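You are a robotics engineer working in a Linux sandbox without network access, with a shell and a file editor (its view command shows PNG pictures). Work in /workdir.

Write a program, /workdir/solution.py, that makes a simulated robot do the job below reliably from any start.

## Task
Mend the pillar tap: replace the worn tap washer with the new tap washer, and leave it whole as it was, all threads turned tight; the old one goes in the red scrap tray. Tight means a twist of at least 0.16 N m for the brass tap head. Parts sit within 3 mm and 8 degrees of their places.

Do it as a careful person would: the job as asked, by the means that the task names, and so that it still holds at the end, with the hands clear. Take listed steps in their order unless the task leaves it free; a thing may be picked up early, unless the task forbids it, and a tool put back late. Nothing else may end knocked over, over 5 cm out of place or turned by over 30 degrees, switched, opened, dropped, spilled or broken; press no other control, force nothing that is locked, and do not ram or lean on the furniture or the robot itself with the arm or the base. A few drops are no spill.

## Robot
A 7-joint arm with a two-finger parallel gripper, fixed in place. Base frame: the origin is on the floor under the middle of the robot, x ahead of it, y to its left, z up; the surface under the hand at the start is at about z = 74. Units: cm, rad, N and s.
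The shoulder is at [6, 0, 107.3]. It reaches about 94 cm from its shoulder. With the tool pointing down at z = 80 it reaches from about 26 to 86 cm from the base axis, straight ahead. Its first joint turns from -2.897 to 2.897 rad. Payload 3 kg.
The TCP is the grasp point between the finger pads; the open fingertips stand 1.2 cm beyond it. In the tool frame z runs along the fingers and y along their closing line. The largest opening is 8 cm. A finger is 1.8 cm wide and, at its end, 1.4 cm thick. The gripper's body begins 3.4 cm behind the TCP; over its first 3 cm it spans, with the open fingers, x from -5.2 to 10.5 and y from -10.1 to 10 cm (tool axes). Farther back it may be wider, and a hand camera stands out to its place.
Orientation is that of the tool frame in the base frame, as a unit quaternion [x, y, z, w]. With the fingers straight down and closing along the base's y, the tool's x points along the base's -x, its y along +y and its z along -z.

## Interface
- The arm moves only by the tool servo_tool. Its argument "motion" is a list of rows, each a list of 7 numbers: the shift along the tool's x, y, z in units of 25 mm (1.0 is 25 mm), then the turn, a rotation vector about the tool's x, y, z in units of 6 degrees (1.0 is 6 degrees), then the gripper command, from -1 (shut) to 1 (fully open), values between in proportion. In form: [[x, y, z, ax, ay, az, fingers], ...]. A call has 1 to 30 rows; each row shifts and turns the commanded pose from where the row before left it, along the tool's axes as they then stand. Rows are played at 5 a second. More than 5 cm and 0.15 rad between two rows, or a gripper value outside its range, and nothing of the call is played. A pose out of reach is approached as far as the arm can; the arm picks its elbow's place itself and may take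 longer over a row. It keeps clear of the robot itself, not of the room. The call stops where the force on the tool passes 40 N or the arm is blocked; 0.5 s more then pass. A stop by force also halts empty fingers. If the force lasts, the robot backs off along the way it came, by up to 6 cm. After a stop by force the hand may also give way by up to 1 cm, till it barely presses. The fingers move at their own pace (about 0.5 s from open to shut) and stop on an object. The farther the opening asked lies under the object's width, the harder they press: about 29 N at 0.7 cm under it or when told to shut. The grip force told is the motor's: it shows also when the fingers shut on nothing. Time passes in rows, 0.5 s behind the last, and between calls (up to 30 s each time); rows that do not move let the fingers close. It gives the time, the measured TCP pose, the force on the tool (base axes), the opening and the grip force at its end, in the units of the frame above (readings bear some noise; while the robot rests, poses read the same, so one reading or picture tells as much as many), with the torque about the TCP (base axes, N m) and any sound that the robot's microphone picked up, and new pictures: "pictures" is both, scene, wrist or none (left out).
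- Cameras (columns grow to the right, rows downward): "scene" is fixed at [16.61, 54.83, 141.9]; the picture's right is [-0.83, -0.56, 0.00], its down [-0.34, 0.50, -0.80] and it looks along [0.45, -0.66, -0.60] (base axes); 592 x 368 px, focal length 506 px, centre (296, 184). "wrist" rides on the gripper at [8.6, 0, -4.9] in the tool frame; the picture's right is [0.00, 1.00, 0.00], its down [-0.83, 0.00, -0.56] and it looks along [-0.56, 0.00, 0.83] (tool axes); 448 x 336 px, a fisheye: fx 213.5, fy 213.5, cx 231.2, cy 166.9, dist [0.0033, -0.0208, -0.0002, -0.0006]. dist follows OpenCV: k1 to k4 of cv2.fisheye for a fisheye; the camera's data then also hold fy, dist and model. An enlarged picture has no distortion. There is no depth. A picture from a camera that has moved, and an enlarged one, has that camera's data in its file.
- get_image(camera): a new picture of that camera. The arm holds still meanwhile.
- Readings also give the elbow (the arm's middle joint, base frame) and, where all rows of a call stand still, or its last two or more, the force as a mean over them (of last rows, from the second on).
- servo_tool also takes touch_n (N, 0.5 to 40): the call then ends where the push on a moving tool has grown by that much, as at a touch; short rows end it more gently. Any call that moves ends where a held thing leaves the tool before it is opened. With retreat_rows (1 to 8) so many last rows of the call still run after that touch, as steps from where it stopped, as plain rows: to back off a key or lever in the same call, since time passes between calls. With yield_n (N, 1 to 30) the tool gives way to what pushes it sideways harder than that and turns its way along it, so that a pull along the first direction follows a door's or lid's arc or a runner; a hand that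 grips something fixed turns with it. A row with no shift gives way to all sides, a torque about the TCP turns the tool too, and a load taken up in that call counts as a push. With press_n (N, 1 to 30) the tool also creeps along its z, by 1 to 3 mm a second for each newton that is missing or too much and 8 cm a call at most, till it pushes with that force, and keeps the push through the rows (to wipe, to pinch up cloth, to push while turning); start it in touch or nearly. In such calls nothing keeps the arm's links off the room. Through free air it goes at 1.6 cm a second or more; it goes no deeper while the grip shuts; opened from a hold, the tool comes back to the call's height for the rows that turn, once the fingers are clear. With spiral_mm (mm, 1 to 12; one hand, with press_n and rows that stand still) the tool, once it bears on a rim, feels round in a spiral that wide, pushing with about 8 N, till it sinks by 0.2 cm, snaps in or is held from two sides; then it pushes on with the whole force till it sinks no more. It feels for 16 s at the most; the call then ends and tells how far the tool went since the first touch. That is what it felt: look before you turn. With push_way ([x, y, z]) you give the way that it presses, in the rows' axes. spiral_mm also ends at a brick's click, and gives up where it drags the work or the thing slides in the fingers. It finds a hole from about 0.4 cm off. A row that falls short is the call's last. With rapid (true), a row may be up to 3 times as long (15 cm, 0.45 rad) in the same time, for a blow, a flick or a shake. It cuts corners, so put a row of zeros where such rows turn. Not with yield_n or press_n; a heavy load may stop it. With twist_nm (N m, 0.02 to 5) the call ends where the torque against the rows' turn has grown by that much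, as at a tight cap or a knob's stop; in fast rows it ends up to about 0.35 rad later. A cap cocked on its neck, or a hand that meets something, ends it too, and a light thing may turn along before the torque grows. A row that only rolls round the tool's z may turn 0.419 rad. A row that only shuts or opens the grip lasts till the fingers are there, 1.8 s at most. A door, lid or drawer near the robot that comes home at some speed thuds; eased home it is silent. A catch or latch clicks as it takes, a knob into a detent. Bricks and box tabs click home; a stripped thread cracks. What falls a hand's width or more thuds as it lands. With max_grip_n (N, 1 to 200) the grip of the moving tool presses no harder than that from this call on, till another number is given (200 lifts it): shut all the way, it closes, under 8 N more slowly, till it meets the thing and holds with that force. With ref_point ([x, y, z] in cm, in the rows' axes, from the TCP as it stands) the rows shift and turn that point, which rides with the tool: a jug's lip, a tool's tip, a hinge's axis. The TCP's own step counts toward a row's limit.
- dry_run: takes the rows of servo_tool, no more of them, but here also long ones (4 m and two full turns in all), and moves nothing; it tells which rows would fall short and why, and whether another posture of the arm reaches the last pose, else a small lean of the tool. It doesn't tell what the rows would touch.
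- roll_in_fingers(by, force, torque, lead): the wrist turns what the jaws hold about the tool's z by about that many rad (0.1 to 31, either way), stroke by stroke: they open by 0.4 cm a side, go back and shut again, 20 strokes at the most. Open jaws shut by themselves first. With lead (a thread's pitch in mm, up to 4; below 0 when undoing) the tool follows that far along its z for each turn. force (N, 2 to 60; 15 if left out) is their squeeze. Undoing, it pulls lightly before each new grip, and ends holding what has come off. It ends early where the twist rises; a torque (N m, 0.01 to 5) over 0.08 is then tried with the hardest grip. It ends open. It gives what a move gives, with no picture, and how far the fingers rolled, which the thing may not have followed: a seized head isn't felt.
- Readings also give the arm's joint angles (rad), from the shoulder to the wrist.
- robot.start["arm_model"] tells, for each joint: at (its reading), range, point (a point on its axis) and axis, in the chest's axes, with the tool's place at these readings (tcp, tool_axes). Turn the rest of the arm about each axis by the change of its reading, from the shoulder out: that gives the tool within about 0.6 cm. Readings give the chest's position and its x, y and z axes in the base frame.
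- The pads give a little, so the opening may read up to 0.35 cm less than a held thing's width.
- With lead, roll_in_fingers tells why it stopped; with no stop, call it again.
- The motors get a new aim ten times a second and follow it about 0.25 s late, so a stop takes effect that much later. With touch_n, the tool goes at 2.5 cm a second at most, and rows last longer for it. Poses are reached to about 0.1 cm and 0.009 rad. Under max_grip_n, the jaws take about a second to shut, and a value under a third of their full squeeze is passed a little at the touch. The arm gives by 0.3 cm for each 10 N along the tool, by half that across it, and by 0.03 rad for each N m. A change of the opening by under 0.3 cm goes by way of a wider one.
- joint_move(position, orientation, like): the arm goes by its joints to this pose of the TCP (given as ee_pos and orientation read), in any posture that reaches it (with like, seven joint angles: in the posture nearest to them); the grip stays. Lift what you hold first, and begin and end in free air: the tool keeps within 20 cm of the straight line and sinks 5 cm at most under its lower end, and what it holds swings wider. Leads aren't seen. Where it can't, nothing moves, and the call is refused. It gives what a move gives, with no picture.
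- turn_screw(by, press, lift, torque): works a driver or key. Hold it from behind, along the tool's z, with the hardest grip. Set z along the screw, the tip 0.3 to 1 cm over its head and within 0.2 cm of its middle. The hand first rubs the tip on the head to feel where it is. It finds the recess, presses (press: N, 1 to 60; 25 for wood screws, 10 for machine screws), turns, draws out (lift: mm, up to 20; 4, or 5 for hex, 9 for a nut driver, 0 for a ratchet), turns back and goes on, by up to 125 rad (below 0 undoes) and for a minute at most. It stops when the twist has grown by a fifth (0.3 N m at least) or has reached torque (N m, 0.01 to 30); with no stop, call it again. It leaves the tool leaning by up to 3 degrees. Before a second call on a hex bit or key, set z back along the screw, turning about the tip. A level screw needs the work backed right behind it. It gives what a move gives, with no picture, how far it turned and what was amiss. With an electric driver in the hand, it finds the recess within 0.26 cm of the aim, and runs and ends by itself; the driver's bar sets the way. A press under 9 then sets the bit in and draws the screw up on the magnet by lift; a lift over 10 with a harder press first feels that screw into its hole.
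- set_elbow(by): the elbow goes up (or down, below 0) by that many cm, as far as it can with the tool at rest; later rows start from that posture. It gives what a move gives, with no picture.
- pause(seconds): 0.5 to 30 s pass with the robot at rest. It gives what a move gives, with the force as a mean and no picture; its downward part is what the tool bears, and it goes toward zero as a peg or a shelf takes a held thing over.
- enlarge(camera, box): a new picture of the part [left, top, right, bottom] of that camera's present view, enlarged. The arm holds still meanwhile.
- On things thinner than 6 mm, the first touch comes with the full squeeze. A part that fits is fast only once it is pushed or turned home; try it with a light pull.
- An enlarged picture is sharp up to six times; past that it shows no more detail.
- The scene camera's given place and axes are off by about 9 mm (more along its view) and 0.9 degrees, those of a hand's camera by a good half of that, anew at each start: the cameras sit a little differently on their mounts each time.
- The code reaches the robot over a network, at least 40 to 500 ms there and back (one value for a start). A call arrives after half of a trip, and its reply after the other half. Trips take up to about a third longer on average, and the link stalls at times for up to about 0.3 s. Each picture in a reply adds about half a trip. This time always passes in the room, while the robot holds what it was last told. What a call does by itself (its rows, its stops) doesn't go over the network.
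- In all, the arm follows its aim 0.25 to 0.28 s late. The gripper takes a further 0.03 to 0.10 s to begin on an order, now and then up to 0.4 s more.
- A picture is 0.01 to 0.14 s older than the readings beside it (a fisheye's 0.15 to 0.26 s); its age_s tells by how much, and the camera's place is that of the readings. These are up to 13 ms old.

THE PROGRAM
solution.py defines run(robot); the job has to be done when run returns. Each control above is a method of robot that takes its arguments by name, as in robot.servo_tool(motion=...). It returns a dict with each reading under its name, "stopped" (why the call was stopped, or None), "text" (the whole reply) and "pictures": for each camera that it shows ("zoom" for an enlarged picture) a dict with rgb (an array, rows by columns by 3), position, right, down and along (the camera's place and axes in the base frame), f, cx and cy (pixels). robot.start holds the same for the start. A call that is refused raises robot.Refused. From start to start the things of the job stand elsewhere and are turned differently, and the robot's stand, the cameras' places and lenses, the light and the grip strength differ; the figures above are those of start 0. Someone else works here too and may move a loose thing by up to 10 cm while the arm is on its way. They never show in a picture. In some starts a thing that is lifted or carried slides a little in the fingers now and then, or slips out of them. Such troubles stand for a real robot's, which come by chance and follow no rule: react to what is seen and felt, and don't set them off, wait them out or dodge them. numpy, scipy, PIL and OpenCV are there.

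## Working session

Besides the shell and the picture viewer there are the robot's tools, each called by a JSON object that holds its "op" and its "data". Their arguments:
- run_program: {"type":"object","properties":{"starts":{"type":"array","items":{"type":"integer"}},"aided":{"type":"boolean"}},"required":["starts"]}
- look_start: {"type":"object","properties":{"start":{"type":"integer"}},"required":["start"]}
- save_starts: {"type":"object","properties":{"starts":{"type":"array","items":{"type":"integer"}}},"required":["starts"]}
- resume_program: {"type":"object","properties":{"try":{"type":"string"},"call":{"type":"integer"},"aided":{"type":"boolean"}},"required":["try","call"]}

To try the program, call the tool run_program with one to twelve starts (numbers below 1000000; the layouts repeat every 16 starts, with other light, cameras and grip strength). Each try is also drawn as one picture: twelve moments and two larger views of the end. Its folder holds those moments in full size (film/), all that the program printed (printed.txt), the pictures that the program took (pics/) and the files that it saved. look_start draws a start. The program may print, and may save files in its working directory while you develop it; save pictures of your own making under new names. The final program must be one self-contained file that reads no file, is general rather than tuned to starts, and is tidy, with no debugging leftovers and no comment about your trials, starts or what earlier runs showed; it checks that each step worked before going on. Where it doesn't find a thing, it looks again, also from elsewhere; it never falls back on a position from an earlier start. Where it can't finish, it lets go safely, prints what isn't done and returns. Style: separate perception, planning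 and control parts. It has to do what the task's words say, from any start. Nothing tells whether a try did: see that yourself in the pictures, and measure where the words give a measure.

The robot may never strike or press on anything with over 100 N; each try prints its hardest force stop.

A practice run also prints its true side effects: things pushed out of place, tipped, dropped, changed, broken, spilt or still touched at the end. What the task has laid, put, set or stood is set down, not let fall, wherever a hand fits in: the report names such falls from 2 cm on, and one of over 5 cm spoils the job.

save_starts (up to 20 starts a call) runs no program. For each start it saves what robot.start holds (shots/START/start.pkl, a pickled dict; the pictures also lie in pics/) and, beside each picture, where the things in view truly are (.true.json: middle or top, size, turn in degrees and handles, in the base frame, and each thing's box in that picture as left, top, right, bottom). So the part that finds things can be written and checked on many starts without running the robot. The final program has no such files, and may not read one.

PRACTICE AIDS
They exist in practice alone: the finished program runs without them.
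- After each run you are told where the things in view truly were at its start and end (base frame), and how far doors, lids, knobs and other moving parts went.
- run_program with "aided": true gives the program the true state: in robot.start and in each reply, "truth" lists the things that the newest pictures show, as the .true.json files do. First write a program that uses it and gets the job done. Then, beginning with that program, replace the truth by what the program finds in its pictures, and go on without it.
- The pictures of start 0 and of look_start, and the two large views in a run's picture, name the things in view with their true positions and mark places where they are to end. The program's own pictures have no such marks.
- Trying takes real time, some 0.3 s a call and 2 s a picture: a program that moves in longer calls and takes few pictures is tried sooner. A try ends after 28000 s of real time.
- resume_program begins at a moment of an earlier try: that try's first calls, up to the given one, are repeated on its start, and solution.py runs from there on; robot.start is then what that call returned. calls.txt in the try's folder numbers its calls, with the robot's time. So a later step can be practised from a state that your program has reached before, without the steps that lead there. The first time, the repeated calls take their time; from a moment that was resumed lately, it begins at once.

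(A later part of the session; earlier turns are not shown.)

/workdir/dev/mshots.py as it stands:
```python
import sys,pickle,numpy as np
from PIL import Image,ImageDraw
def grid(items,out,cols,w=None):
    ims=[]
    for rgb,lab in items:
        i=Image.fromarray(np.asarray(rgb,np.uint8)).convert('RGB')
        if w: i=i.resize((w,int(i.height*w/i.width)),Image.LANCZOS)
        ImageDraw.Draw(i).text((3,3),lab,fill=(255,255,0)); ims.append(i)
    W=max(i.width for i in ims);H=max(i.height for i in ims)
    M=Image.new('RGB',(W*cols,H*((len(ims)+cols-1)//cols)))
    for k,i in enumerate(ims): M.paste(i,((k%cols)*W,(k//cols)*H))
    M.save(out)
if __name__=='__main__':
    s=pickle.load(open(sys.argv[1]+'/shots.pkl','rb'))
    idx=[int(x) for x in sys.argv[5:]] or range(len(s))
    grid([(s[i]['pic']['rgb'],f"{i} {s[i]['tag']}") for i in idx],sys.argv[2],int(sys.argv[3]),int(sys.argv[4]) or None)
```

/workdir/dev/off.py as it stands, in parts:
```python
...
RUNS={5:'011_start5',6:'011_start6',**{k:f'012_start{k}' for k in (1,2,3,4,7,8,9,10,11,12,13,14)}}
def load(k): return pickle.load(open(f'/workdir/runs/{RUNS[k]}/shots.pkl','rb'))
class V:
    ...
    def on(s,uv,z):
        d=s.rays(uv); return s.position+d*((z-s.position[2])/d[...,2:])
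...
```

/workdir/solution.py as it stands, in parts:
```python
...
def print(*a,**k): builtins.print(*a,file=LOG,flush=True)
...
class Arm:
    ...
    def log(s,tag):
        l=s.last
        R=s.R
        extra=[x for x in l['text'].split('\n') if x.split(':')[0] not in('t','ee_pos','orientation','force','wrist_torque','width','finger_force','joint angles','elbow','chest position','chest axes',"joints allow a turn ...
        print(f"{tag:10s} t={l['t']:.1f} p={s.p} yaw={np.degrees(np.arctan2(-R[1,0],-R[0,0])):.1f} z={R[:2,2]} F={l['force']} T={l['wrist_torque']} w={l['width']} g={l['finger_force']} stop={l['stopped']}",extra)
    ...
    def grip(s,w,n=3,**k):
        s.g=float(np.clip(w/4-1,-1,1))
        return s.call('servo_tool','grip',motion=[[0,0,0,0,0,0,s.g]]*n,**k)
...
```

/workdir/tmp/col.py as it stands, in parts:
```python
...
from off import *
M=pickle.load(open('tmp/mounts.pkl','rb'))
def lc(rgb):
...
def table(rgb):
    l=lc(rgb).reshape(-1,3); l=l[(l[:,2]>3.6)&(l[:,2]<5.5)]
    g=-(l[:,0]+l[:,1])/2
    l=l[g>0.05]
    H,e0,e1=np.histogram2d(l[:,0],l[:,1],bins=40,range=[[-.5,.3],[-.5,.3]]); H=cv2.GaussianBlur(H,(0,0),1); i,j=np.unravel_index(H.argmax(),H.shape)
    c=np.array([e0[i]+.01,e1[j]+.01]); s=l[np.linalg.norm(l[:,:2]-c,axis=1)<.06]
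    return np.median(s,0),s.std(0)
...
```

View /workdir/tmp/a.png

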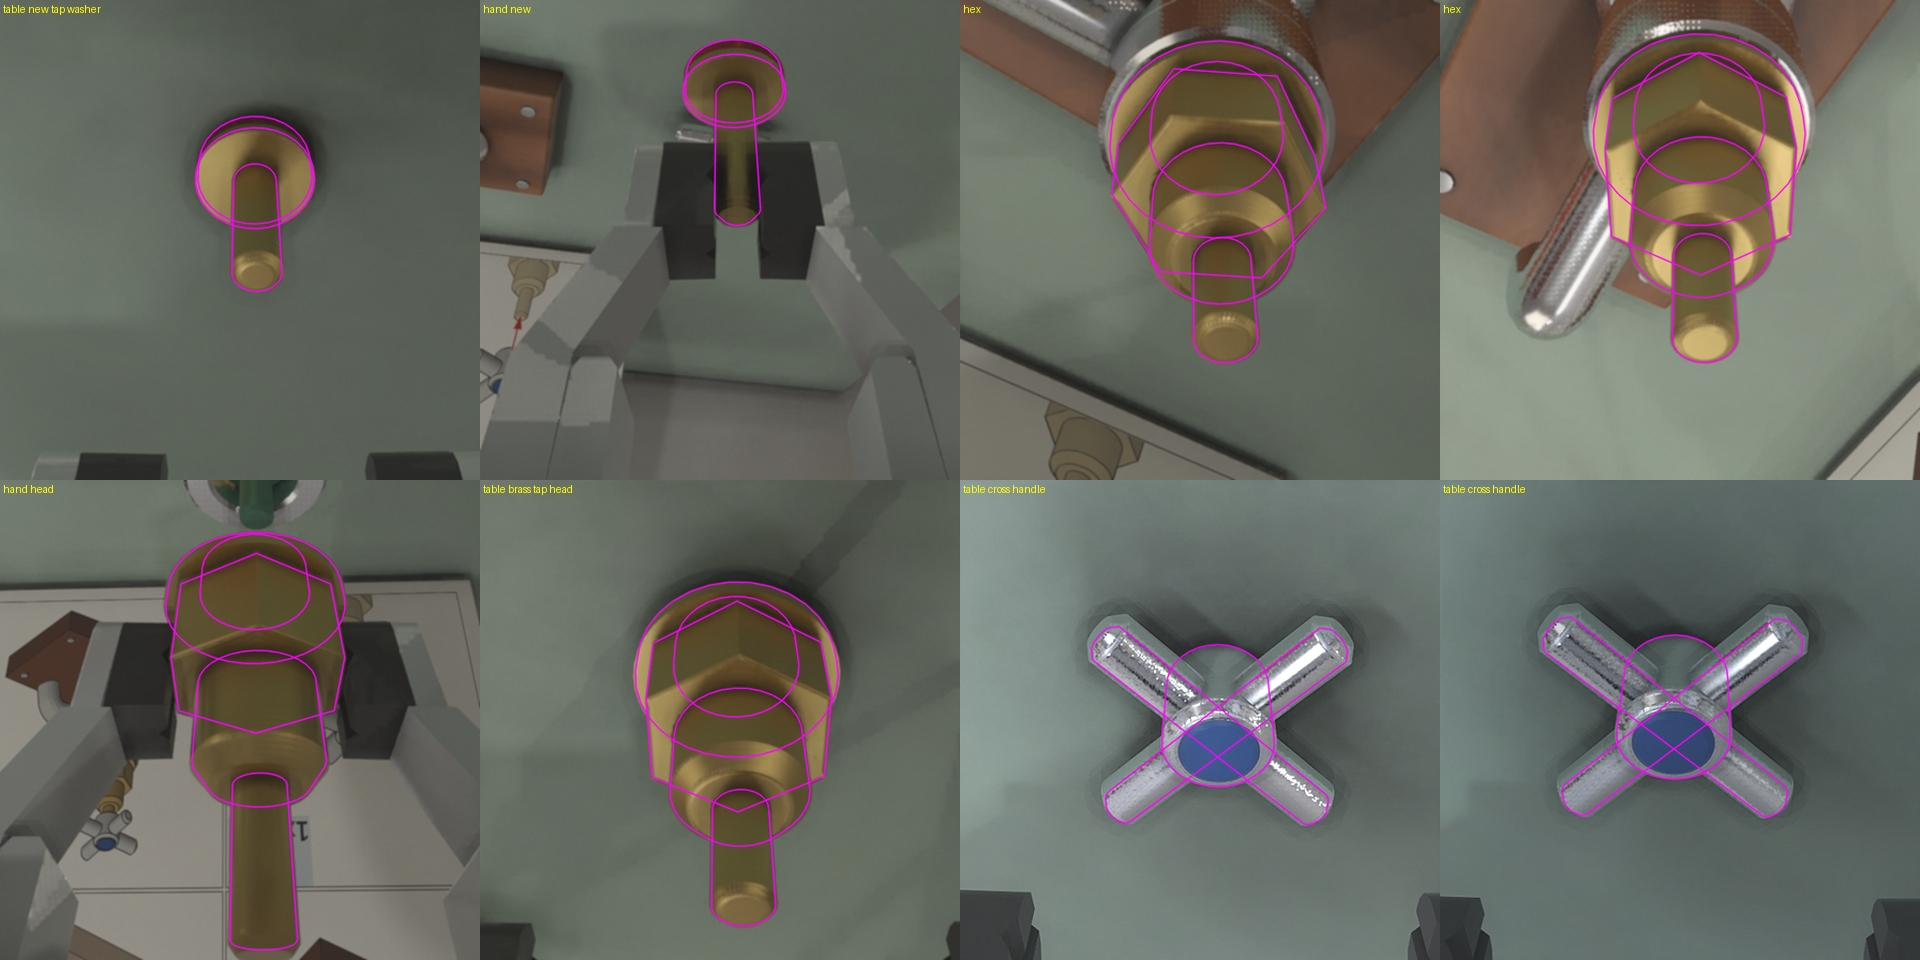

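```bash
mkdir -p /workdir/dev/src && cd /workdir
cat > dev/src/1_geometry.py <<'E'
"""Mends the pillar tap.

Handle off, head out, worn washer into the scrap tray, new washer in, head screwed
tight, handle on. The file has five parts: geometry, perception, planning, control
and the job. Units are cm, rad, N and N m; places are in the base frame.
"""
import itertools
from dataclasses import dataclass

import cv2
import numpy as np
from scipy.optimize import least_squares
from scipy.spatial.transform import Rotation

# ======================================================================== geometry

DEG = np.pi / 180
UP = np.array([0.0, 0.0, 1.0])
FINGERS_DOWN = np.diag([-1.0, 1.0, -1.0])
WRIST_RANGE = (-105 * DEG, 195 * DEG)   # the tool's yaw, from the line of the arm


def rotation(vector):
    return Rotation.from_rotvec(vector).as_matrix()


def heading(angle):
    return np.array([np.cos(angle), np.sin(angle), 0.0])


def bearing(vector):
    return np.arctan2(vector[1], vector[0])


def wrapped(angle, period=2 * np.pi):
    return (angle + period / 2) % period - period / 2


def at_height(point, z):
    return np.array([point[0], point[1], z])


def gap(a, b):
    """Level distance between points."""
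    return np.linalg.norm((np.asarray(a) - b)[..., :2], axis=-1)


def ring(radius, z=0.0, corners=24):
    angles = np.arange(corners) * 2 * np.pi / corners
    return np.c_[radius * np.cos(angles), radius * np.sin(angles), np.full(corners, z)]


def lathe(*profile, corners=24):
    """The corners of a convex solid turned round z, from (radius, height) pairs."""
    return np.vstack([ring(radius, z, corners) for radius, z in profile])


def lattice(*ranges):
    return np.stack(np.meshgrid(*ranges, indexing="ij"), -1).reshape(-1, len(ranges))


class Pose:
    """A frame: its position, and its axes as columns."""

    def __init__(self, position, axes=np.eye(3)):
        self.position = np.array(position, float)
        self.axes = np.array(axes, float)

    def __matmul__(self, other):
        return Pose(self.place(other.position), self.axes @ other.axes)

    def place(self, points):
        return np.asarray(points) @ self.axes.T + self.position

    def local(self, points):
        return (np.asarray(points) - self.position) @ self.axes

    def inverse(self):
        return Pose(-self.position @ self.axes, self.axes.T)

    def shifted(self, by):
        return Pose(self.position + by, self.axes)

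    def lifted_to(self, z):
        return Pose(at_height(self.position, z), self.axes)

    def turned(self, vector, about=None):
        about = self.position if about is None else about
        turn = rotation(vector)
        return Pose(about + turn @ (self.position - about), turn @ self.axes)

    @property
    def z(self):
        return self.position[2]

    @property
    def yaw(self):
        return bearing(self.axes[:, 0])

    @property
    def tilt(self):
        return np.arccos(np.clip(self.axes[2, 2], -1, 1))


def standing(position, yaw=0.0):
    return Pose(position, rotation(yaw * UP))


def tool_pose(position, yaw, pitch=0.0, roll=0.0):
    """Fingers down, the camera looking along yaw; a positive pitch raises the camera."""
    return Pose(position, Rotation.from_euler("ZYX", [yaw, pitch, roll]).as_matrix() @ FINGERS_DOWN)


def tool_angles(pose):
    """Yaw, pitch and roll of a tool pose, the yaw counted the way the wrist turns."""
    yaw, pitch, roll = Rotation.from_matrix(pose.axes @ FINGERS_DOWN).as_euler("ZYX")
    middle = bearing(pose.position) + np.mean(WRIST_RANGE)
    return np.array([middle + wrapped(yaw - middle), pitch, roll])


def between(start, goal, pace, turn):
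    """Tool poses from start (left out) to goal, at most pace and turn apart."""
    first, last = tool_angles(start), tool_angles(goal)
    shift = goal.position - start.position
    count = int(max(1, np.ceil(np.linalg.norm(shift) / pace), np.ceil(np.linalg.norm(last - first) / turn)))
    return [tool_pose(start.position + share * shift, *(first + share * (last - first)))
            for share in np.arange(1, count + 1) / count]


@dataclass(frozen=True, eq=False)
class Part:
    """A part of the tap. Its frame is at its foot, with z up its axis and y across its grip."""
    name: str
    looks: dict          # colour: the convex pieces that show in it; the first is the outline
    height: float
    seat: float          # height of its foot over the table, in the whole tap
    grip_height: float
    grip_width: float
    squeeze: float
    symmetry: float      # the turn after which it is the same again
    rests: tuple         # the tilts at which it rests on a table

    @property
    def pieces(self):
        return next(iter(self.looks.values()))

    @property
    def points(self):
        return np.vstack(self.pieces)

    @property
    def middle(self):
        return 0.5 * self.height * UP

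    @property
    def size(self):
        return np.linalg.norm(self.points - self.middle, axis=1).max()


def washer(name, colour):
    pieces = (lathe((1.11, 0), (1.11, 0.3)), lathe((1.155, 0.3), (1.155, 0.6)),
              lathe((0.41, 0.6), (0.41, 3.28), (0.29, 3.4)))
    return Part(name, {colour: pieces}, height=3.4, seat=7.2, grip_height=3.3, grip_width=0.8,
                squeeze=20, symmetry=15 * DEG, rests=(0, 105 * DEG))


def handle_arm(yaw):
    arm = lathe((0.24, -2.72), (0.35, -2.6), (0.35, 2.6), (0.24, 2.72), corners=12)
    return standing(1.33 * UP, yaw).place(arm[:, [2, 0, 1]])


CAP_RADIUS = 0.68
WORN = washer("worn washer", "verdigris")
NEW = washer("new washer", "brass and rubber")
HEAD = Part("tap head",
            {"brass": (lathe((1.2, 0), (1.2, 0.7)), lathe((1.89, 0.7), (1.89, 1.1)),
                       lathe((1.74, 1.1), (1.74, 2.72), corners=6),
                       lathe((1.09, 2.72), (1.09, 4.03), (0.81, 4.35)),
                       lathe((0.42, 4.35), (0.42, 6.08), (0.3, 6.2)))},
            height=6.2, seat=8.0, grip_height=3.15, grip_width=2.98,
            squeeze=60, symmetry=60 * DEG, rests=(0, 103 * DEG))
HANDLE = Part("handle",
              {"chrome and blue": (lathe((0.97, 0.9), (0.97, 1.69), (0.76, 1.9)),
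                                   handle_arm(45 * DEG), handle_arm(135 * DEG)),
               "blue": (ring(CAP_RADIUS, 1.9),)},
              height=1.9, seat=13.2, grip_height=1.6, grip_width=2.98,
              squeeze=60, symmetry=90 * DEG, rests=(0, 180 * DEG))

TABLE_GUESS = 74.0                       # only until the tap has been measured
CAP_TOP = HANDLE.seat + HANDLE.height    # heights over the table
RIM_TOP = 8.9
BOARD_TOP = 1.8
TRAY_FLOOR = 0.4
BOARD_ALONG, BOARD_ACROSS = (-4.5, 9.5), 4.0   # the tap's board, from its axis, along the spout
TRAY_SIZE = np.array([10.0, 8.0, 1.8])
THREAD_PITCH = 0.18
E
cat > dev/src/2_perception.py <<'E'


# ====================================================================== perception

# Colours are told by log(red / green) and log(blue / green), taken from those of the
# table, which removes the brightness and the camera's colour cast.
COLOURS = {
    "table": lambda r, b: np.hypot(r, b) < 0.045,
    "brass": lambda r, b: (b < -0.2) & (r > 0.05) & (r < -1.1 * b),
    "brass and rubber": lambda r, b: (b < -0.2) & (r > 0.05) & (r < -1.1 * b) | (r > 0.15) & (b < -0.12) | (r > 0.42),
    "verdigris": lambda r, b: (r < -0.1) & (b < 0.04),
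    "wood": lambda r, b: (r > 0.2) & (r < 0.46) & (b > -0.17) & (b < 0.05),
    "red": lambda r, b: (r > 0.48) & (b > -0.2),
    "blue": lambda r, b: (b - r > 0.33) & (b > 0.2),
    "chrome and blue": lambda r, b: (np.hypot(r, b) > 0.06) & (r < 0.2) & (b > -0.03),
}


def hues(rgb):
    logs = np.log(cv2.GaussianBlur(np.asarray(rgb, np.float32), (0, 0), 0.8) + 3)
    return logs[..., [0, 2]] - logs[..., [1]]


def table_hue(rgb):
    """The greenest of the hues that cover much of a picture."""
    hue = hues(rgb)[np.asarray(rgb)[..., 1] > 35]
    counts, edges, _ = np.histogram2d(*hue.T, bins=50, range=[[-0.6, 0.4]] * 2)
    counts = cv2.boxFilter(counts, -1, (3, 3), normalize=False)
    peaks = (counts == cv2.dilate(counts, np.ones((5, 5)))) & (counts >= min(counts.max(), 0.04 * len(hue)))
    peak = min((edges[index] + 0.01 for index in np.argwhere(peaks)), key=sum)
    return np.median(hue[np.linalg.norm(hue - peak, axis=1) < 0.04], axis=0)


class Camera:
    """A lens at a pose; the frame's axes are the picture's right, its down and the view."""

    def __init__(self, picture, pose):
        self.pose = pose
        self.focal = picture["f"]
        self.centre = np.array([picture["cx"], picture["cy"]])
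        self.fisheye = picture.get("dist")

    def bent(self, angle):
        return angle * (1 + sum(k * angle ** (2 * i + 2) for i, k in enumerate(self.fisheye)))

    def project(self, points):
        local = self.pose.local(points)
        if self.fisheye is None:
            return self.centre + self.focal * local[..., :2] / np.maximum(local[..., 2:], 1e-3)
        off = np.maximum(np.linalg.norm(local[..., :2], axis=-1, keepdims=True), 1e-9)
        angle = np.minimum(np.arctan2(off, local[..., 2:]), 1.5)
        return self.centre + self.focal * self.bent(angle) * local[..., :2] / off

    def rays(self, pixels):
        flat = (np.asarray(pixels, float) - self.centre) / self.focal
        off = np.maximum(np.linalg.norm(flat, axis=-1, keepdims=True), 1e-9)
        if self.fisheye is None:
            angle = np.arctan(off)
        else:
            angles = np.linspace(0, 1.5, 300)
            angle = np.interp(off, self.bent(angles), angles)
        return np.concatenate([flat / off * np.sin(angle), np.cos(angle)], -1) @ self.pose.axes.T

    def on_level(self, pixels, z):
        rays = self.rays(pixels)
        return self.pose.position + rays * (z - self.pose.z) / np.minimum(rays[..., 2:], -0.02)

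    def scale(self, point):
        """Pixels for each cm at a point."""
        return self.focal / np.linalg.norm(point - self.pose.position)


def told_pose(picture):
    return Pose(picture["position"], np.array([picture["right"], picture["down"], picture["along"]]).T)


class View(Camera):
    """A picture with its camera."""

    def __init__(self, picture, table, mount):
        self.told = told_pose(picture)
        super().__init__(picture, self.told @ mount)
        self.hue = hues(picture["rgb"]) - table
        self.lit = np.asarray(picture["rgb"]).max(axis=2) > 22

    def mask(self, colour):
        return COLOURS[colour](self.hue[..., 0], self.hue[..., 1]) & self.lit

    def shows(self, colour, points):
        """For each point, whether the picture has that colour there."""
        column, row = np.round(self.project(points)).astype(int).T
        height, width = self.lit.shape
        inside = (column >= 0) & (column < width) & (row >= 0) & (row < height)
        return inside & self.mask(colour)[row.clip(0, height - 1), column.clip(0, width - 1)]

    def blobs(self, colour, least=4):
        """Middle and area in pixels of each patch of a colour."""
        _, _, stats, middles = cv2.connectedComponentsWithStats(self.mask(colour).astype(np.uint8))
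        return [(middle, area) for middle, area in zip(middles[1:], stats[1:, 4]) if area >= least]

    def hulls(self, pieces, pose):
        pixels = (self.project(pose.place(piece)) for piece in pieces)
        return [points[cv2.convexHull(points.astype(np.float32), returnPoints=False)[:, 0]] for points in pixels]

    def draw(self, pieces, pose):
        canvas = np.zeros(self.lit.shape, np.uint8)
        for hull in self.hulls(pieces, pose):
            cv2.fillConvexPoly(canvas, np.round(16 * hull.clip(-1e4, 1e4)).astype(np.int32), 1, shift=4)
        return canvas > 0


def grown(mask, pixels):
    return cv2.distanceTransform((~mask).astype(np.uint8), cv2.DIST_L2, 3) <= pixels


def crossing(views, pixels):
    """The point nearest to one ray of each view, and the farthest that a ray passes it."""
    rays = [view.rays(pixel) for view, pixel in zip(views, pixels)]
    across = [np.eye(3) - np.outer(ray, ray) for ray in rays]
    point = np.linalg.lstsq(sum(across), sum(a @ v.pose.position for a, v in zip(across, views)), rcond=None)[0]
    return point, max(np.linalg.norm(a @ (point - v.pose.position)) for a, v in zip(across, views))


# ---- the tap

def guess_tap(views):
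    """Places for the blue cap, the likeliest first: brass over a board that lies on the table."""
    guesses = []
    for view in views:
        for pixel, area in view.blobs("brass"):
            head = view.on_level(pixel, TABLE_GUESS + HEAD.seat + 2)
            foot = at_height(head, TABLE_GUESS)
            score = (min(1.0, area / view.scale(head) ** 2 / 5)
                     * view.shows("wood", foot + ring(3.3, BOARD_TOP)).mean()
                     * view.shows("table", foot + ring(7.5)).mean())
            if score > 0.01 and 20 < gap(foot, 0) < 100:
                guesses.append((score, foot + CAP_TOP * UP))
    return [cap for _, cap in sorted(guesses, key=lambda guess: -guess[0])]


def find_cap(views):
    """The blue cap, where two views agree on it and show the brass head under it."""
    found = []
    for pair in itertools.combinations(views, 2):
        for blobs in itertools.product(*(view.blobs("blue", 8) for view in pair)):
            cap, miss = crossing(pair, [pixel for pixel, _ in blobs])
            head = cap + ring(1.2, HEAD.seat + 1.5 - CAP_TOP)
            if miss < 1.5 and all(0.4 < area / view.scale(cap) ** 2 < 2.4 and view.shows("brass", head).mean() > 0.25
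                                  for view, (_, area) in zip(pair, blobs)):
                found.append(cap)
    if not found:
        return None
    return max(found, key=lambda cap: sum(np.linalg.norm(cap - other) < 2 for other in found))


def cap_pixel(view, cap):
    """Where a close view shows the middle of the cap, or None if it doesn't show all of it."""
    contours, _ = cv2.findContours(view.mask("blue").astype(np.uint8), cv2.RETR_EXTERNAL, cv2.CHAIN_APPROX_NONE)
    for contour in sorted(contours, key=len, reverse=True):
        if len(contour) < 40:
            break
        rim = view.on_level(contour[:, 0], cap[2])[:, :2]
        middle = np.linalg.lstsq(np.c_[2 * rim, np.ones(len(rim))], (rim ** 2).sum(1), rcond=None)[0][:2]
        radii = np.linalg.norm(rim - middle, axis=1)
        if abs(radii.mean() - CAP_RADIUS) < 0.15 and radii.std() < 0.035:
            return view.project(at_height(middle, cap[2]))
    return None


def calibrate(sightings, cap):
    """The hand camera's mount, the cap's place and the misfit in cm, from (view, cap pixel) pairs."""
    def mount(x):
        return Pose(x[:3], rotation(x[3:6]))

    def misses(x):
        seen = [(view.told @ mount(x)).local(x[6:]) for view, _ in sightings]
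        return np.concatenate([point[:2] - point[2] * (pixel - view.centre) / view.focal
                               for point, (view, pixel) in zip(seen, sightings)])

    best = least_squares(lambda x: np.r_[misses(x) / 0.02, x[:3] / 0.6, x[3:6] / 0.01],
                         np.r_[np.zeros(6), cap], x_scale=[1, 1, 1, 0.05, 0.05, 0.05, 1, 1, 1]).x
    return mount(best), best[6:], np.abs(misses(best)).max()


def find_spout(views, foot):
    """The way that the spout points, which is the way that the board reaches from the tap."""
    board = lattice(np.arange(BOARD_ALONG[0] + 0.3, BOARD_ALONG[1], 0.6),
                    np.arange(0.3 - BOARD_ACROSS, BOARD_ACROSS, 0.6), [BOARD_TOP])
    angles = np.arange(0, 360, 2) * DEG
    points = np.vstack([standing(foot, angle).place(board) for angle in angles])
    votes = sum(view.shows("wood", points).astype(int) - view.shows("table", points) for view in views)
    return angles[votes.reshape(len(angles), -1).sum(1).argmax()]


def find_tray(view, table):
    """The scrap tray's pose on the table, or None if the view doesn't show all of it."""
    contours, _ = cv2.findContours(view.mask("red").astype(np.uint8), cv2.RETR_EXTERNAL, cv2.CHAIN_APPROX_NONE)
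    for contour in sorted(contours, key=len, reverse=True)[:4]:
        rim = view.on_level(contour[:, 0], table + 0.8 * TRAY_SIZE[2])[:, :2]
        middle, sides, angle = cv2.minAreaRect(rim.astype(np.float32))
        if np.abs(sorted(sides, reverse=True) - TRAY_SIZE[:2]).max() < 1.3:
            return standing(at_height(middle, table), (angle + 90 * (sides[0] < sides[1])) * DEG)
    return None


def bare_table(views, points):
    """For each point on the table, whether any view shows it bare."""
    return np.any([view.shows("table", points) for view in views], axis=0)


# ---- the parts

class Outlines:
    """What some views show of a part near a place, to which its pose is fitted."""

    def __init__(self, part, views, near, reach, colours=None, blind=()):
        self.part = part
        self.masks, self.edges = [], []
        for view in views:
            heeded = ~view.draw(blind, Pose([0, 0, 0]))
            sight = np.zeros(view.lit.shape, np.uint8)
            cv2.circle(sight, view.project(near).round().astype(int).tolist(), int(reach * view.scale(near)), 1, -1)
            inner = (sight > 0) & ~grown(~heeded, 2)
            inner[:2] = inner[-2:] = inner[:, :2] = inner[:, -2:] = False
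            for colour in colours or part.looks:
                mask = cv2.morphologyEx(view.mask(colour).astype(np.uint8), cv2.MORPH_CLOSE, np.ones((5, 5)))
                mask = cv2.morphologyEx(mask, cv2.MORPH_OPEN, np.ones((3, 3)))
                contours, _ = cv2.findContours(mask, cv2.RETR_LIST, cv2.CHAIN_APPROX_NONE)
                edge = np.vstack([np.zeros((0, 2), int)] + [c[:, 0] for c in contours if len(c) > 30])
                edge = edge[inner[edge[:, 1], edge[:, 0]]]
                self.masks.append((view, colour, (mask > 0) & heeded, heeded))
                if len(edge):
                    self.edges.append((view, colour, edge[::1 + len(edge) // 200].astype(float)))

    def misses(self, pose):
        """How far each edge point lies outside the part's outline, in cm."""
        misses = [np.zeros(0)]
        for view, colour, edge in self.edges:
            distances = []
            for hull in view.hulls(self.part.looks[colour], pose):
                sides = np.roll(hull, -1, axis=0) - hull
                normals = sides[:, ::-1] * [1, -1] / np.maximum(np.hypot(*sides.T), 1e-9)[:, None]
                distances.append((edge @ normals.T - (hull * normals).sum(1)).max(1))
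            misses.append(np.min(distances, axis=0) / view.scale(pose.position))
        return np.concatenate(misses)

    def fit(self, seed, leeway, frame=np.eye(3), softness=(0.4, 0.1, 0.03)):
        """The best pose near seed; leeway is the doubt about its shift and turn along the frame's axes."""
        middle = seed.place(self.part.middle)

        def pose(x):
            return seed.turned(frame @ (x * leeway)[3:], middle).shifted(frame @ (x * leeway)[:3])

        x = np.zeros(6)
        for soft in softness:
            def costs(x):
                misses = self.misses(pose(x))
                return np.r_[np.sign(misses) * np.sqrt(np.log1p((misses / soft) ** 2)), x]
            x = least_squares(costs, x, max_nfev=15, xtol=1e-3, ftol=1e-3).x
        return pose(x)

    def match(self, pose):
        """How well the part at this pose overlaps its colours in the worst view, from 0 to 1."""
        overlaps = []
        for view, colour, mask, heeded in self.masks:
            drawn = view.draw(self.part.looks[colour], pose) & heeded
            if colour == "blue" and pose.local(view.pose.position)[2] < 0.3 * view.focal / view.scale(pose.position):
                drawn &= mask           # the cap faces away, so it shouldn't show
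                overlaps.append(float(not drawn.any()))
                continue
            near = mask & grown(drawn, 0.5 * view.scale(pose.position))
            overlaps.append((drawn & mask).sum() / max(1, (drawn | near).sum()))
        return min(overlaps)
E
cat > tmp/t1.py <<'E'
import sys; sys.path.insert(0,'dev')
import pickle,json,time
from mshots import grid
from off import load,RUNS
exec(open('dev/src/1_geometry.py').read()+open('dev/src/2_perception.py').read())
np.set_printoptions(precision=2,suppress=True,linewidth=200)
I=Pose([0,0,0])
E
python - <<'E'
exec(open('/workdir/tmp/t1.py').read())
for k in range(16):
    s=pickle.load(open(f'shots/{k}/start.pkl','rb'))
    T=[t for t in json.load(open(f'shots/{k}/pics/000_scene.true.json')) if t['name']=='brass tap head'] if isinstance(json.load(open(f'shots/{k}/pics/000_scene.true.json')),list) else None
    out=[]
    for c,p in s['pictures'].items():
        h=table_hue(p['rgb']); v=View(p,h,I); g=guess_tap([v])
        out.append((c,h,[round(float(gap(x,np.array(T[0]['centre']))),1) for x in g]))
    print(k,out)
for k in RUNS:
    s=load(k); h=table_hue(s[1]['pic']['rgb']); vs=[View(x['pic'],h,I) for x in s if x['tag']=='survey']; K=s[3]['K']
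    cap=find_cap(vs); T=np.array([*K['cross handle']['centre'][:2],89.1]); tr=[find_tray(v,74) for v in vs+[View(s[1]['pic'],h,I)]]
    print(k,None if cap is None else cap-T,'spout',round(wrapped(find_spout(vs,at_height(T,74))-K['brass tap head']['yaw']*DEG)/DEG),[None if t is None else round(float(gap(t.position,np.array(K['tray']['top']))),1) for t in tr])
E
```

```text
Traceback (most recent call last):
  File "<stdin>", line 8, in <module>
TypeError: 'NoneType' object is not subscriptable
```

```bash
cd /workdir && head -c 400 shots/0/pics/000_scene.true.json; echo; cat > tmp/t2.py <<'E'
exec(open('/workdir/tmp/t1.py').read())
for k in range(16):
    s=pickle.load(open(f'shots/{k}/start.pkl','rb'))
    J=json.load(open(f'shots/{k}/pics/000_scene.true.json')); J=[v for v in J.values() if isinstance(v,list) and v and isinstance(v[0],dict)][0]
    T=[t for t in J if t['name']=='brass tap head']
    out=[]
    for c,p in s['pictures'].items():
        h=table_hue(p['rgb']); v=View(p,h,I); g=guess_tap([v])
        out.append((c,h,[round(float(gap(x,np.array(T[0]['centre']))),1) for x in g]))
    print(k,out)
for k in RUNS:
    s=load(k); h=table_hue(s[1]['pic']['rgb']); vs=[View(x['pic'],h,I) for x in s if x['tag']=='survey']; K=s[3]['K']
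    cap=find_cap(vs); T=np.array([*K['cross handle']['centre'][:2],89.1]); tr=[find_tray(v,74) for v in vs+[View(s[1]['pic'],h,I)]]
    print(k,None if cap is None else cap-T,'spout',round(wrapped(find_spout(vs,at_height(T,74))-K['brass tap head']['yaw']*DEG)/DEG),[None if t is None else round(float(gap(t.position,np.array(K['tray']['top']))),1) for t in tr])
E
python tmp/t2.py | sed 's/, dtype=float32//g; s/array//g'
```

```text
{"time_s": 0.0, "things": [{"name": "new tap washer", "centre": [49.8, 14.9, 75.7], "size": [2.3, 2.3, 3.4], "yaw": 68.0, "tilt": 0, "foot_top_z": [74.0, 77.4], "box": [259, 311, 274, 331]}, {"name": "brass tap head", "centre": [66.8, 9.0, 85.1], "size": [3.8, 3.8, 6.2], "yaw": -90.0, "tilt": 0, "foot_top_z": [82.0, 88.2], "box": [195, 207, 217, 233]}, {"name": "cross handle", "centre": [66.8, 9.0
0 [('scene', ([-0.05, -0.09]), [0.7, 17.4]), ('wrist', ([-0.09, -0.08]), [1.8, 15.2])]
1 [('scene', ([-0.06, -0.1 ]), [0.9, 17.5]), ('wrist', ([-0.07, -0.06]), [0.9, 35.8])]
2 [('scene', ([-0.07, -0.09]), [2.0, 17.2]), ('wrist', ([-0.04, -0.05]), [1.1, 18.9])]
3 [('scene', ([-0.1 , -0.07]), [1.5, 17.0]), ('wrist', ([-0.08, -0.1 ]), [1.1, 14.1, 41.7])]
4 [('scene', ([-0.08, -0.09]), [2.8, 18.9]), ('wrist', ([-0.07, -0.1 ]), [0.0, 16.0])]
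5 [('scene', ([-0.03, -0.11]), [3.2, 7.3, 21.3]), ('wrist', ([-0.03, -0.12]), [1.1, 8.3, 48.1])]
6 [('scene', ([-0.07, -0.07]), [0.7]), ('wrist', ([-0.05, -0.09]), [1.6])]
7 [('scene', ([-0.06, -0.11]), [2.9]), ('wrist', ([-0.03, -0.11]), [0.6, 13.4, 42.2])]
8 [('scene', ([-0.08, -0.04]), [2.4]), ('wrist', ([-0.15, -0.03]), [0.7])]
9 [('scene', ([-0.13, -0.07]), [0.7, 20.2]), ('wrist', ([-0.07, -0.1 ]), [0.3, 18.8])]
10 [('scene', ([-0.12, -0.02]), [0.3, 15.7]), ('wrist', ([-0.09, -0.04]), [1.2])]
11 [('scene', ([-0.08, -0.04]), [3.0, 18.6]), ('wrist', ([-0.06, -0.06]), [0.9, 16.7, 41.4])]
12 [('scene', ([-0.04, -0.12]), [0.5, 14.2]), ('wrist', ([-0.02, -0.12]), [1.8, 4.5])]
13 [('scene', ([-0.09, -0.04]), [1.4, 14.9]), ('wrist', ([-0.1 , -0.03]), [0.3, 17.4, 14.2])]
14 [('scene', ([-0.02, -0.11]), [1.6, 19.6]), ('wrist', ([-0.13, -0.02]), [0.8, 17.5])]
15 [('scene', ([-0.12, -0.07]), [1.1, 7.4, 19.3]), ('wrist', ([-0.07, -0.09]), [0.4, 39.0, 37.2])]
5 [-0.07  0.15  0.25] spout -2 [0.5, 0.6, 0.2, 0.2]
6 [-0.08  0.18  1.41] spout -1 [0.7, None, 0.9, 1.0]
1 [-0.01 -0.37 -0.24] spout -6 [0.6, None, 0.3, 0.1]
2 [-0.34  0.14 -0.58] spout -5 [0.9, None, 1.2, 1.3]
3 [-0.02 -0.13 -0.06] spout -3 [0.7, None, 0.7, 0.4]
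4 [-0.03  0.05  0.33] spout -3 [0.2, 0.3, 0.3, 0.2]
7 [-0.23  0.39  0.84] spout -2 [0.5, 1.5, 0.2, 0.3]
8 [-0.23  0.03  0.1 ] spout -5 [0.6, None, 0.6, 0.3]
9 [-0.21  0.07  0.06] spout -5 [0.2, None, 0.1, 0.3]
10 [ 0.89 -0.61  0.66] spout 3 [1.1, None, 1.2, 1.5]
11 [ 0.18 -0.17 -0.17] spout -9 [0.8, None, 0.7, 0.7]
12 [-0.27  0.21 -0.52] spout -7 [0.8, None, 0.9, 1.3]
13 [-0.3   0.15 -0.65] spout -7 [0.7, None, 1.2, 0.5]
14 [ 0.28 -0.21 -0.41] spout -3 [0.5, None, 0.7, 0.6]
```

```bash
cd /workdir && cat > tmp/t3.py <<'E'
exec(open('/workdir/tmp/t1.py').read())
M=pickle.load(open('tmp/mounts.pkl','rb'))
def mount(k): m=M[k]; 
def views(k,s,idx):
    h=table_hue(s[1]['pic']['rgb']); out=[]
    for i in idx:
        p=s[i]['pic']; A=np.array([p['right'],p['down'],p['along']]); m=M[k]
        out.append(View(p,h,Pose(m[:3],rotation(m[3:]).T))); out[-1].rgb=p['rgb']
    return out
it=[]
for k in (7,9,5,4):
    s=load(k); K=s[3]['K']; T=np.array([*K['cross handle']['centre'][:2],74]); vs=views(k,s,[2,5,7,1]); F=standing(T,K['brass tap head']['yaw']*DEG)
    g=lattice(np.arange(-8,12,.05),np.arange(-10,10,.05),[1.8]); uv=vs[0].project(F.place(g)).reshape(400,400,2).astype(np.float32)
    im=cv2.remap(vs[0].rgb,uv[...,0],uv[...,1],cv2.INTER_CUBIC)
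    for a in range(0,400,40): im[a,::4]=255; im[::4,a]=255
    it.append((im,str(k)))
    g=lattice(np.arange(-40,40,.2),np.arange(-40,40,.2),[0]); b=bare_table(vs,F.place(g)).reshape(400,400)
    it.append((np.dstack([b*255]*3),'bare'))
grid(it,'tmp/a.png',4)
def rep(n,k,P,o,part,off,sc,t0):
    e=P.position-np.array([*o['centre'][:2],o['foot_top_z'][0]])
    print(n,k,e,'tilt',round(P.tilt/DEG,1),'yaw',round(wrapped(P.yaw-(o['yaw']+off)*DEG,part.symmetry)/DEG,1),'match',round(sc,2),'t',round(time.time()-t0,1))
for k in RUNS:
    s=load(k); K=s[3]['K']; o=K['cross handle']; T=np.array([*o['centre'][:2],87.2]); t0=time.time()
    O=Outlines(HANDLE,views(k,s,[i for i,x in enumerate(s) if x['tag']=='cap']),T+1.3*UP,3.3,["chrome and blue"])
    ys=np.arange(0,90,3)*DEG; c=[np.log1p((O.misses(standing(T,y))/.05)**2).sum() for y in ys]
    P=O.fit(standing(T,ys[np.argmin(c)]),np.array([1e-3]*5+[.1]),softness=(.05,)); rep('handle',k,P,o,HANDLE,45,O.match(P),t0)
for k in RUNS:
    s=load(k); K=s[3]['K']; o=K['brass tap head']; T=np.array([*o['centre'][:2],82]); t0=time.time()
    O=Outlines(HEAD,views(k,s,[i for i,x in enumerate(s) if x['tag']=='hex']),T+3*UP,4.5)
    P=max((O.fit(standing(T+[.2,.2,.2],y*DEG),np.array([1,1,1,.2,.2,.5])) for y in(10,40)),key=O.match); rep('head',k,P,o,HEAD,90,O.match(P),t0)
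E
python tmp/t3.py
```

```text
handle 5 [0. 0. 0.] tilt 0.0 yaw -1.1 match 0.7 t 0.3
handle 6 [-0.  0.  0.] tilt 0.0 yaw -0.6 match 0.54 t 0.2
handle 1 [ 0. -0.  0.] tilt 0.0 yaw 0.6 match 0.49 t 0.2
handle 2 [ 0. -0.  0.] tilt 0.0 yaw -0.0 match 0.61 t 0.2
handle 3 [-0.  0.  0.] tilt 0.0 yaw -0.4 match 0.65 t 0.2
handle 4 [0. 0. 0.] tilt 0.0 yaw -0.4 match 0.61 t 0.3
handle 7 [-0.  0. -0.] tilt 0.0 yaw 0.1 match 0.54 t 0.3
handle 8 [-0. -0. -0.] tilt 0.0 yaw 0.1 match 0.55 t 0.3
handle 9 [-0.  0.  0.] tilt 0.0 yaw -0.3 match 0.59 t 0.3
handle 10 [-0.  0.  0.] tilt 0.0 yaw -0.4 match 0.6 t 0.3
handle 11 [0. 0. 0.] tilt 0.0 yaw 0.0 match 0.62 t 0.2
handle 12 [0. 0. 0.] tilt 0.0 yaw 0.1 match 0.57 t 0.2
handle 13 [ 0. -0.  0.] tilt 0.0 yaw 0.6 match 0.62 t 0.2
handle 14 [0. 0. 0.] tilt 0.0 yaw 0.4 match 0.62 t 0.2
head 5 [-0.04  0.09  0.08] tilt 1.0 yaw 0.7 match 0.93 t 0.5
head 6 [-0.03  0.07  0.07] tilt 0.6 yaw -0.2 match 0.96 t 0.5
head 1 [ 0.11 -0.05 -0.02] tilt 0.4 yaw 1.3 match 0.86 t 0.5
head 2 [ 0.11 -0.04  0.07] tilt 0.8 yaw -1.7 match 0.96 t 0.4
head 3 [-0.01  0.01  0.02] tilt 0.1 yaw -1.7 match 0.96 t 0.4
head 4 [0.12 0.01 0.09] tilt 0.2 yaw 0.2 match 0.97 t 0.4
head 7 [-0.05  0.01  0.03] tilt 0.2 yaw -0.7 match 0.97 t 0.6
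head 8 [-0.03 -0.06  0.07] tilt 0.1 yaw 0.0 match 0.94 t 0.5
head 9 [-0.04 -0.03  0.02] tilt 0.2 yaw 1.1 match 0.97 t 0.5
head 10 [-0.07  0.01  0.01] tilt 0.3 yaw -0.1 match 0.97 t 0.4
head 11 [ 0.   -0.01  0.01] tilt 0.1 yaw 0.9 match 0.97 t 0.6
head 12 [-0.04 -0.01  0.02] tilt 0.1 yaw -0.3 match 0.96 t 0.6
head 13 [ 0.09 -0.03 -0.08] tilt 0.1 yaw 0.0 match 0.97 t 0.8
head 14 [ 0.09 -0.02  0.05] tilt 0.1 yaw -0.1 match 0.98 t 0.7
```

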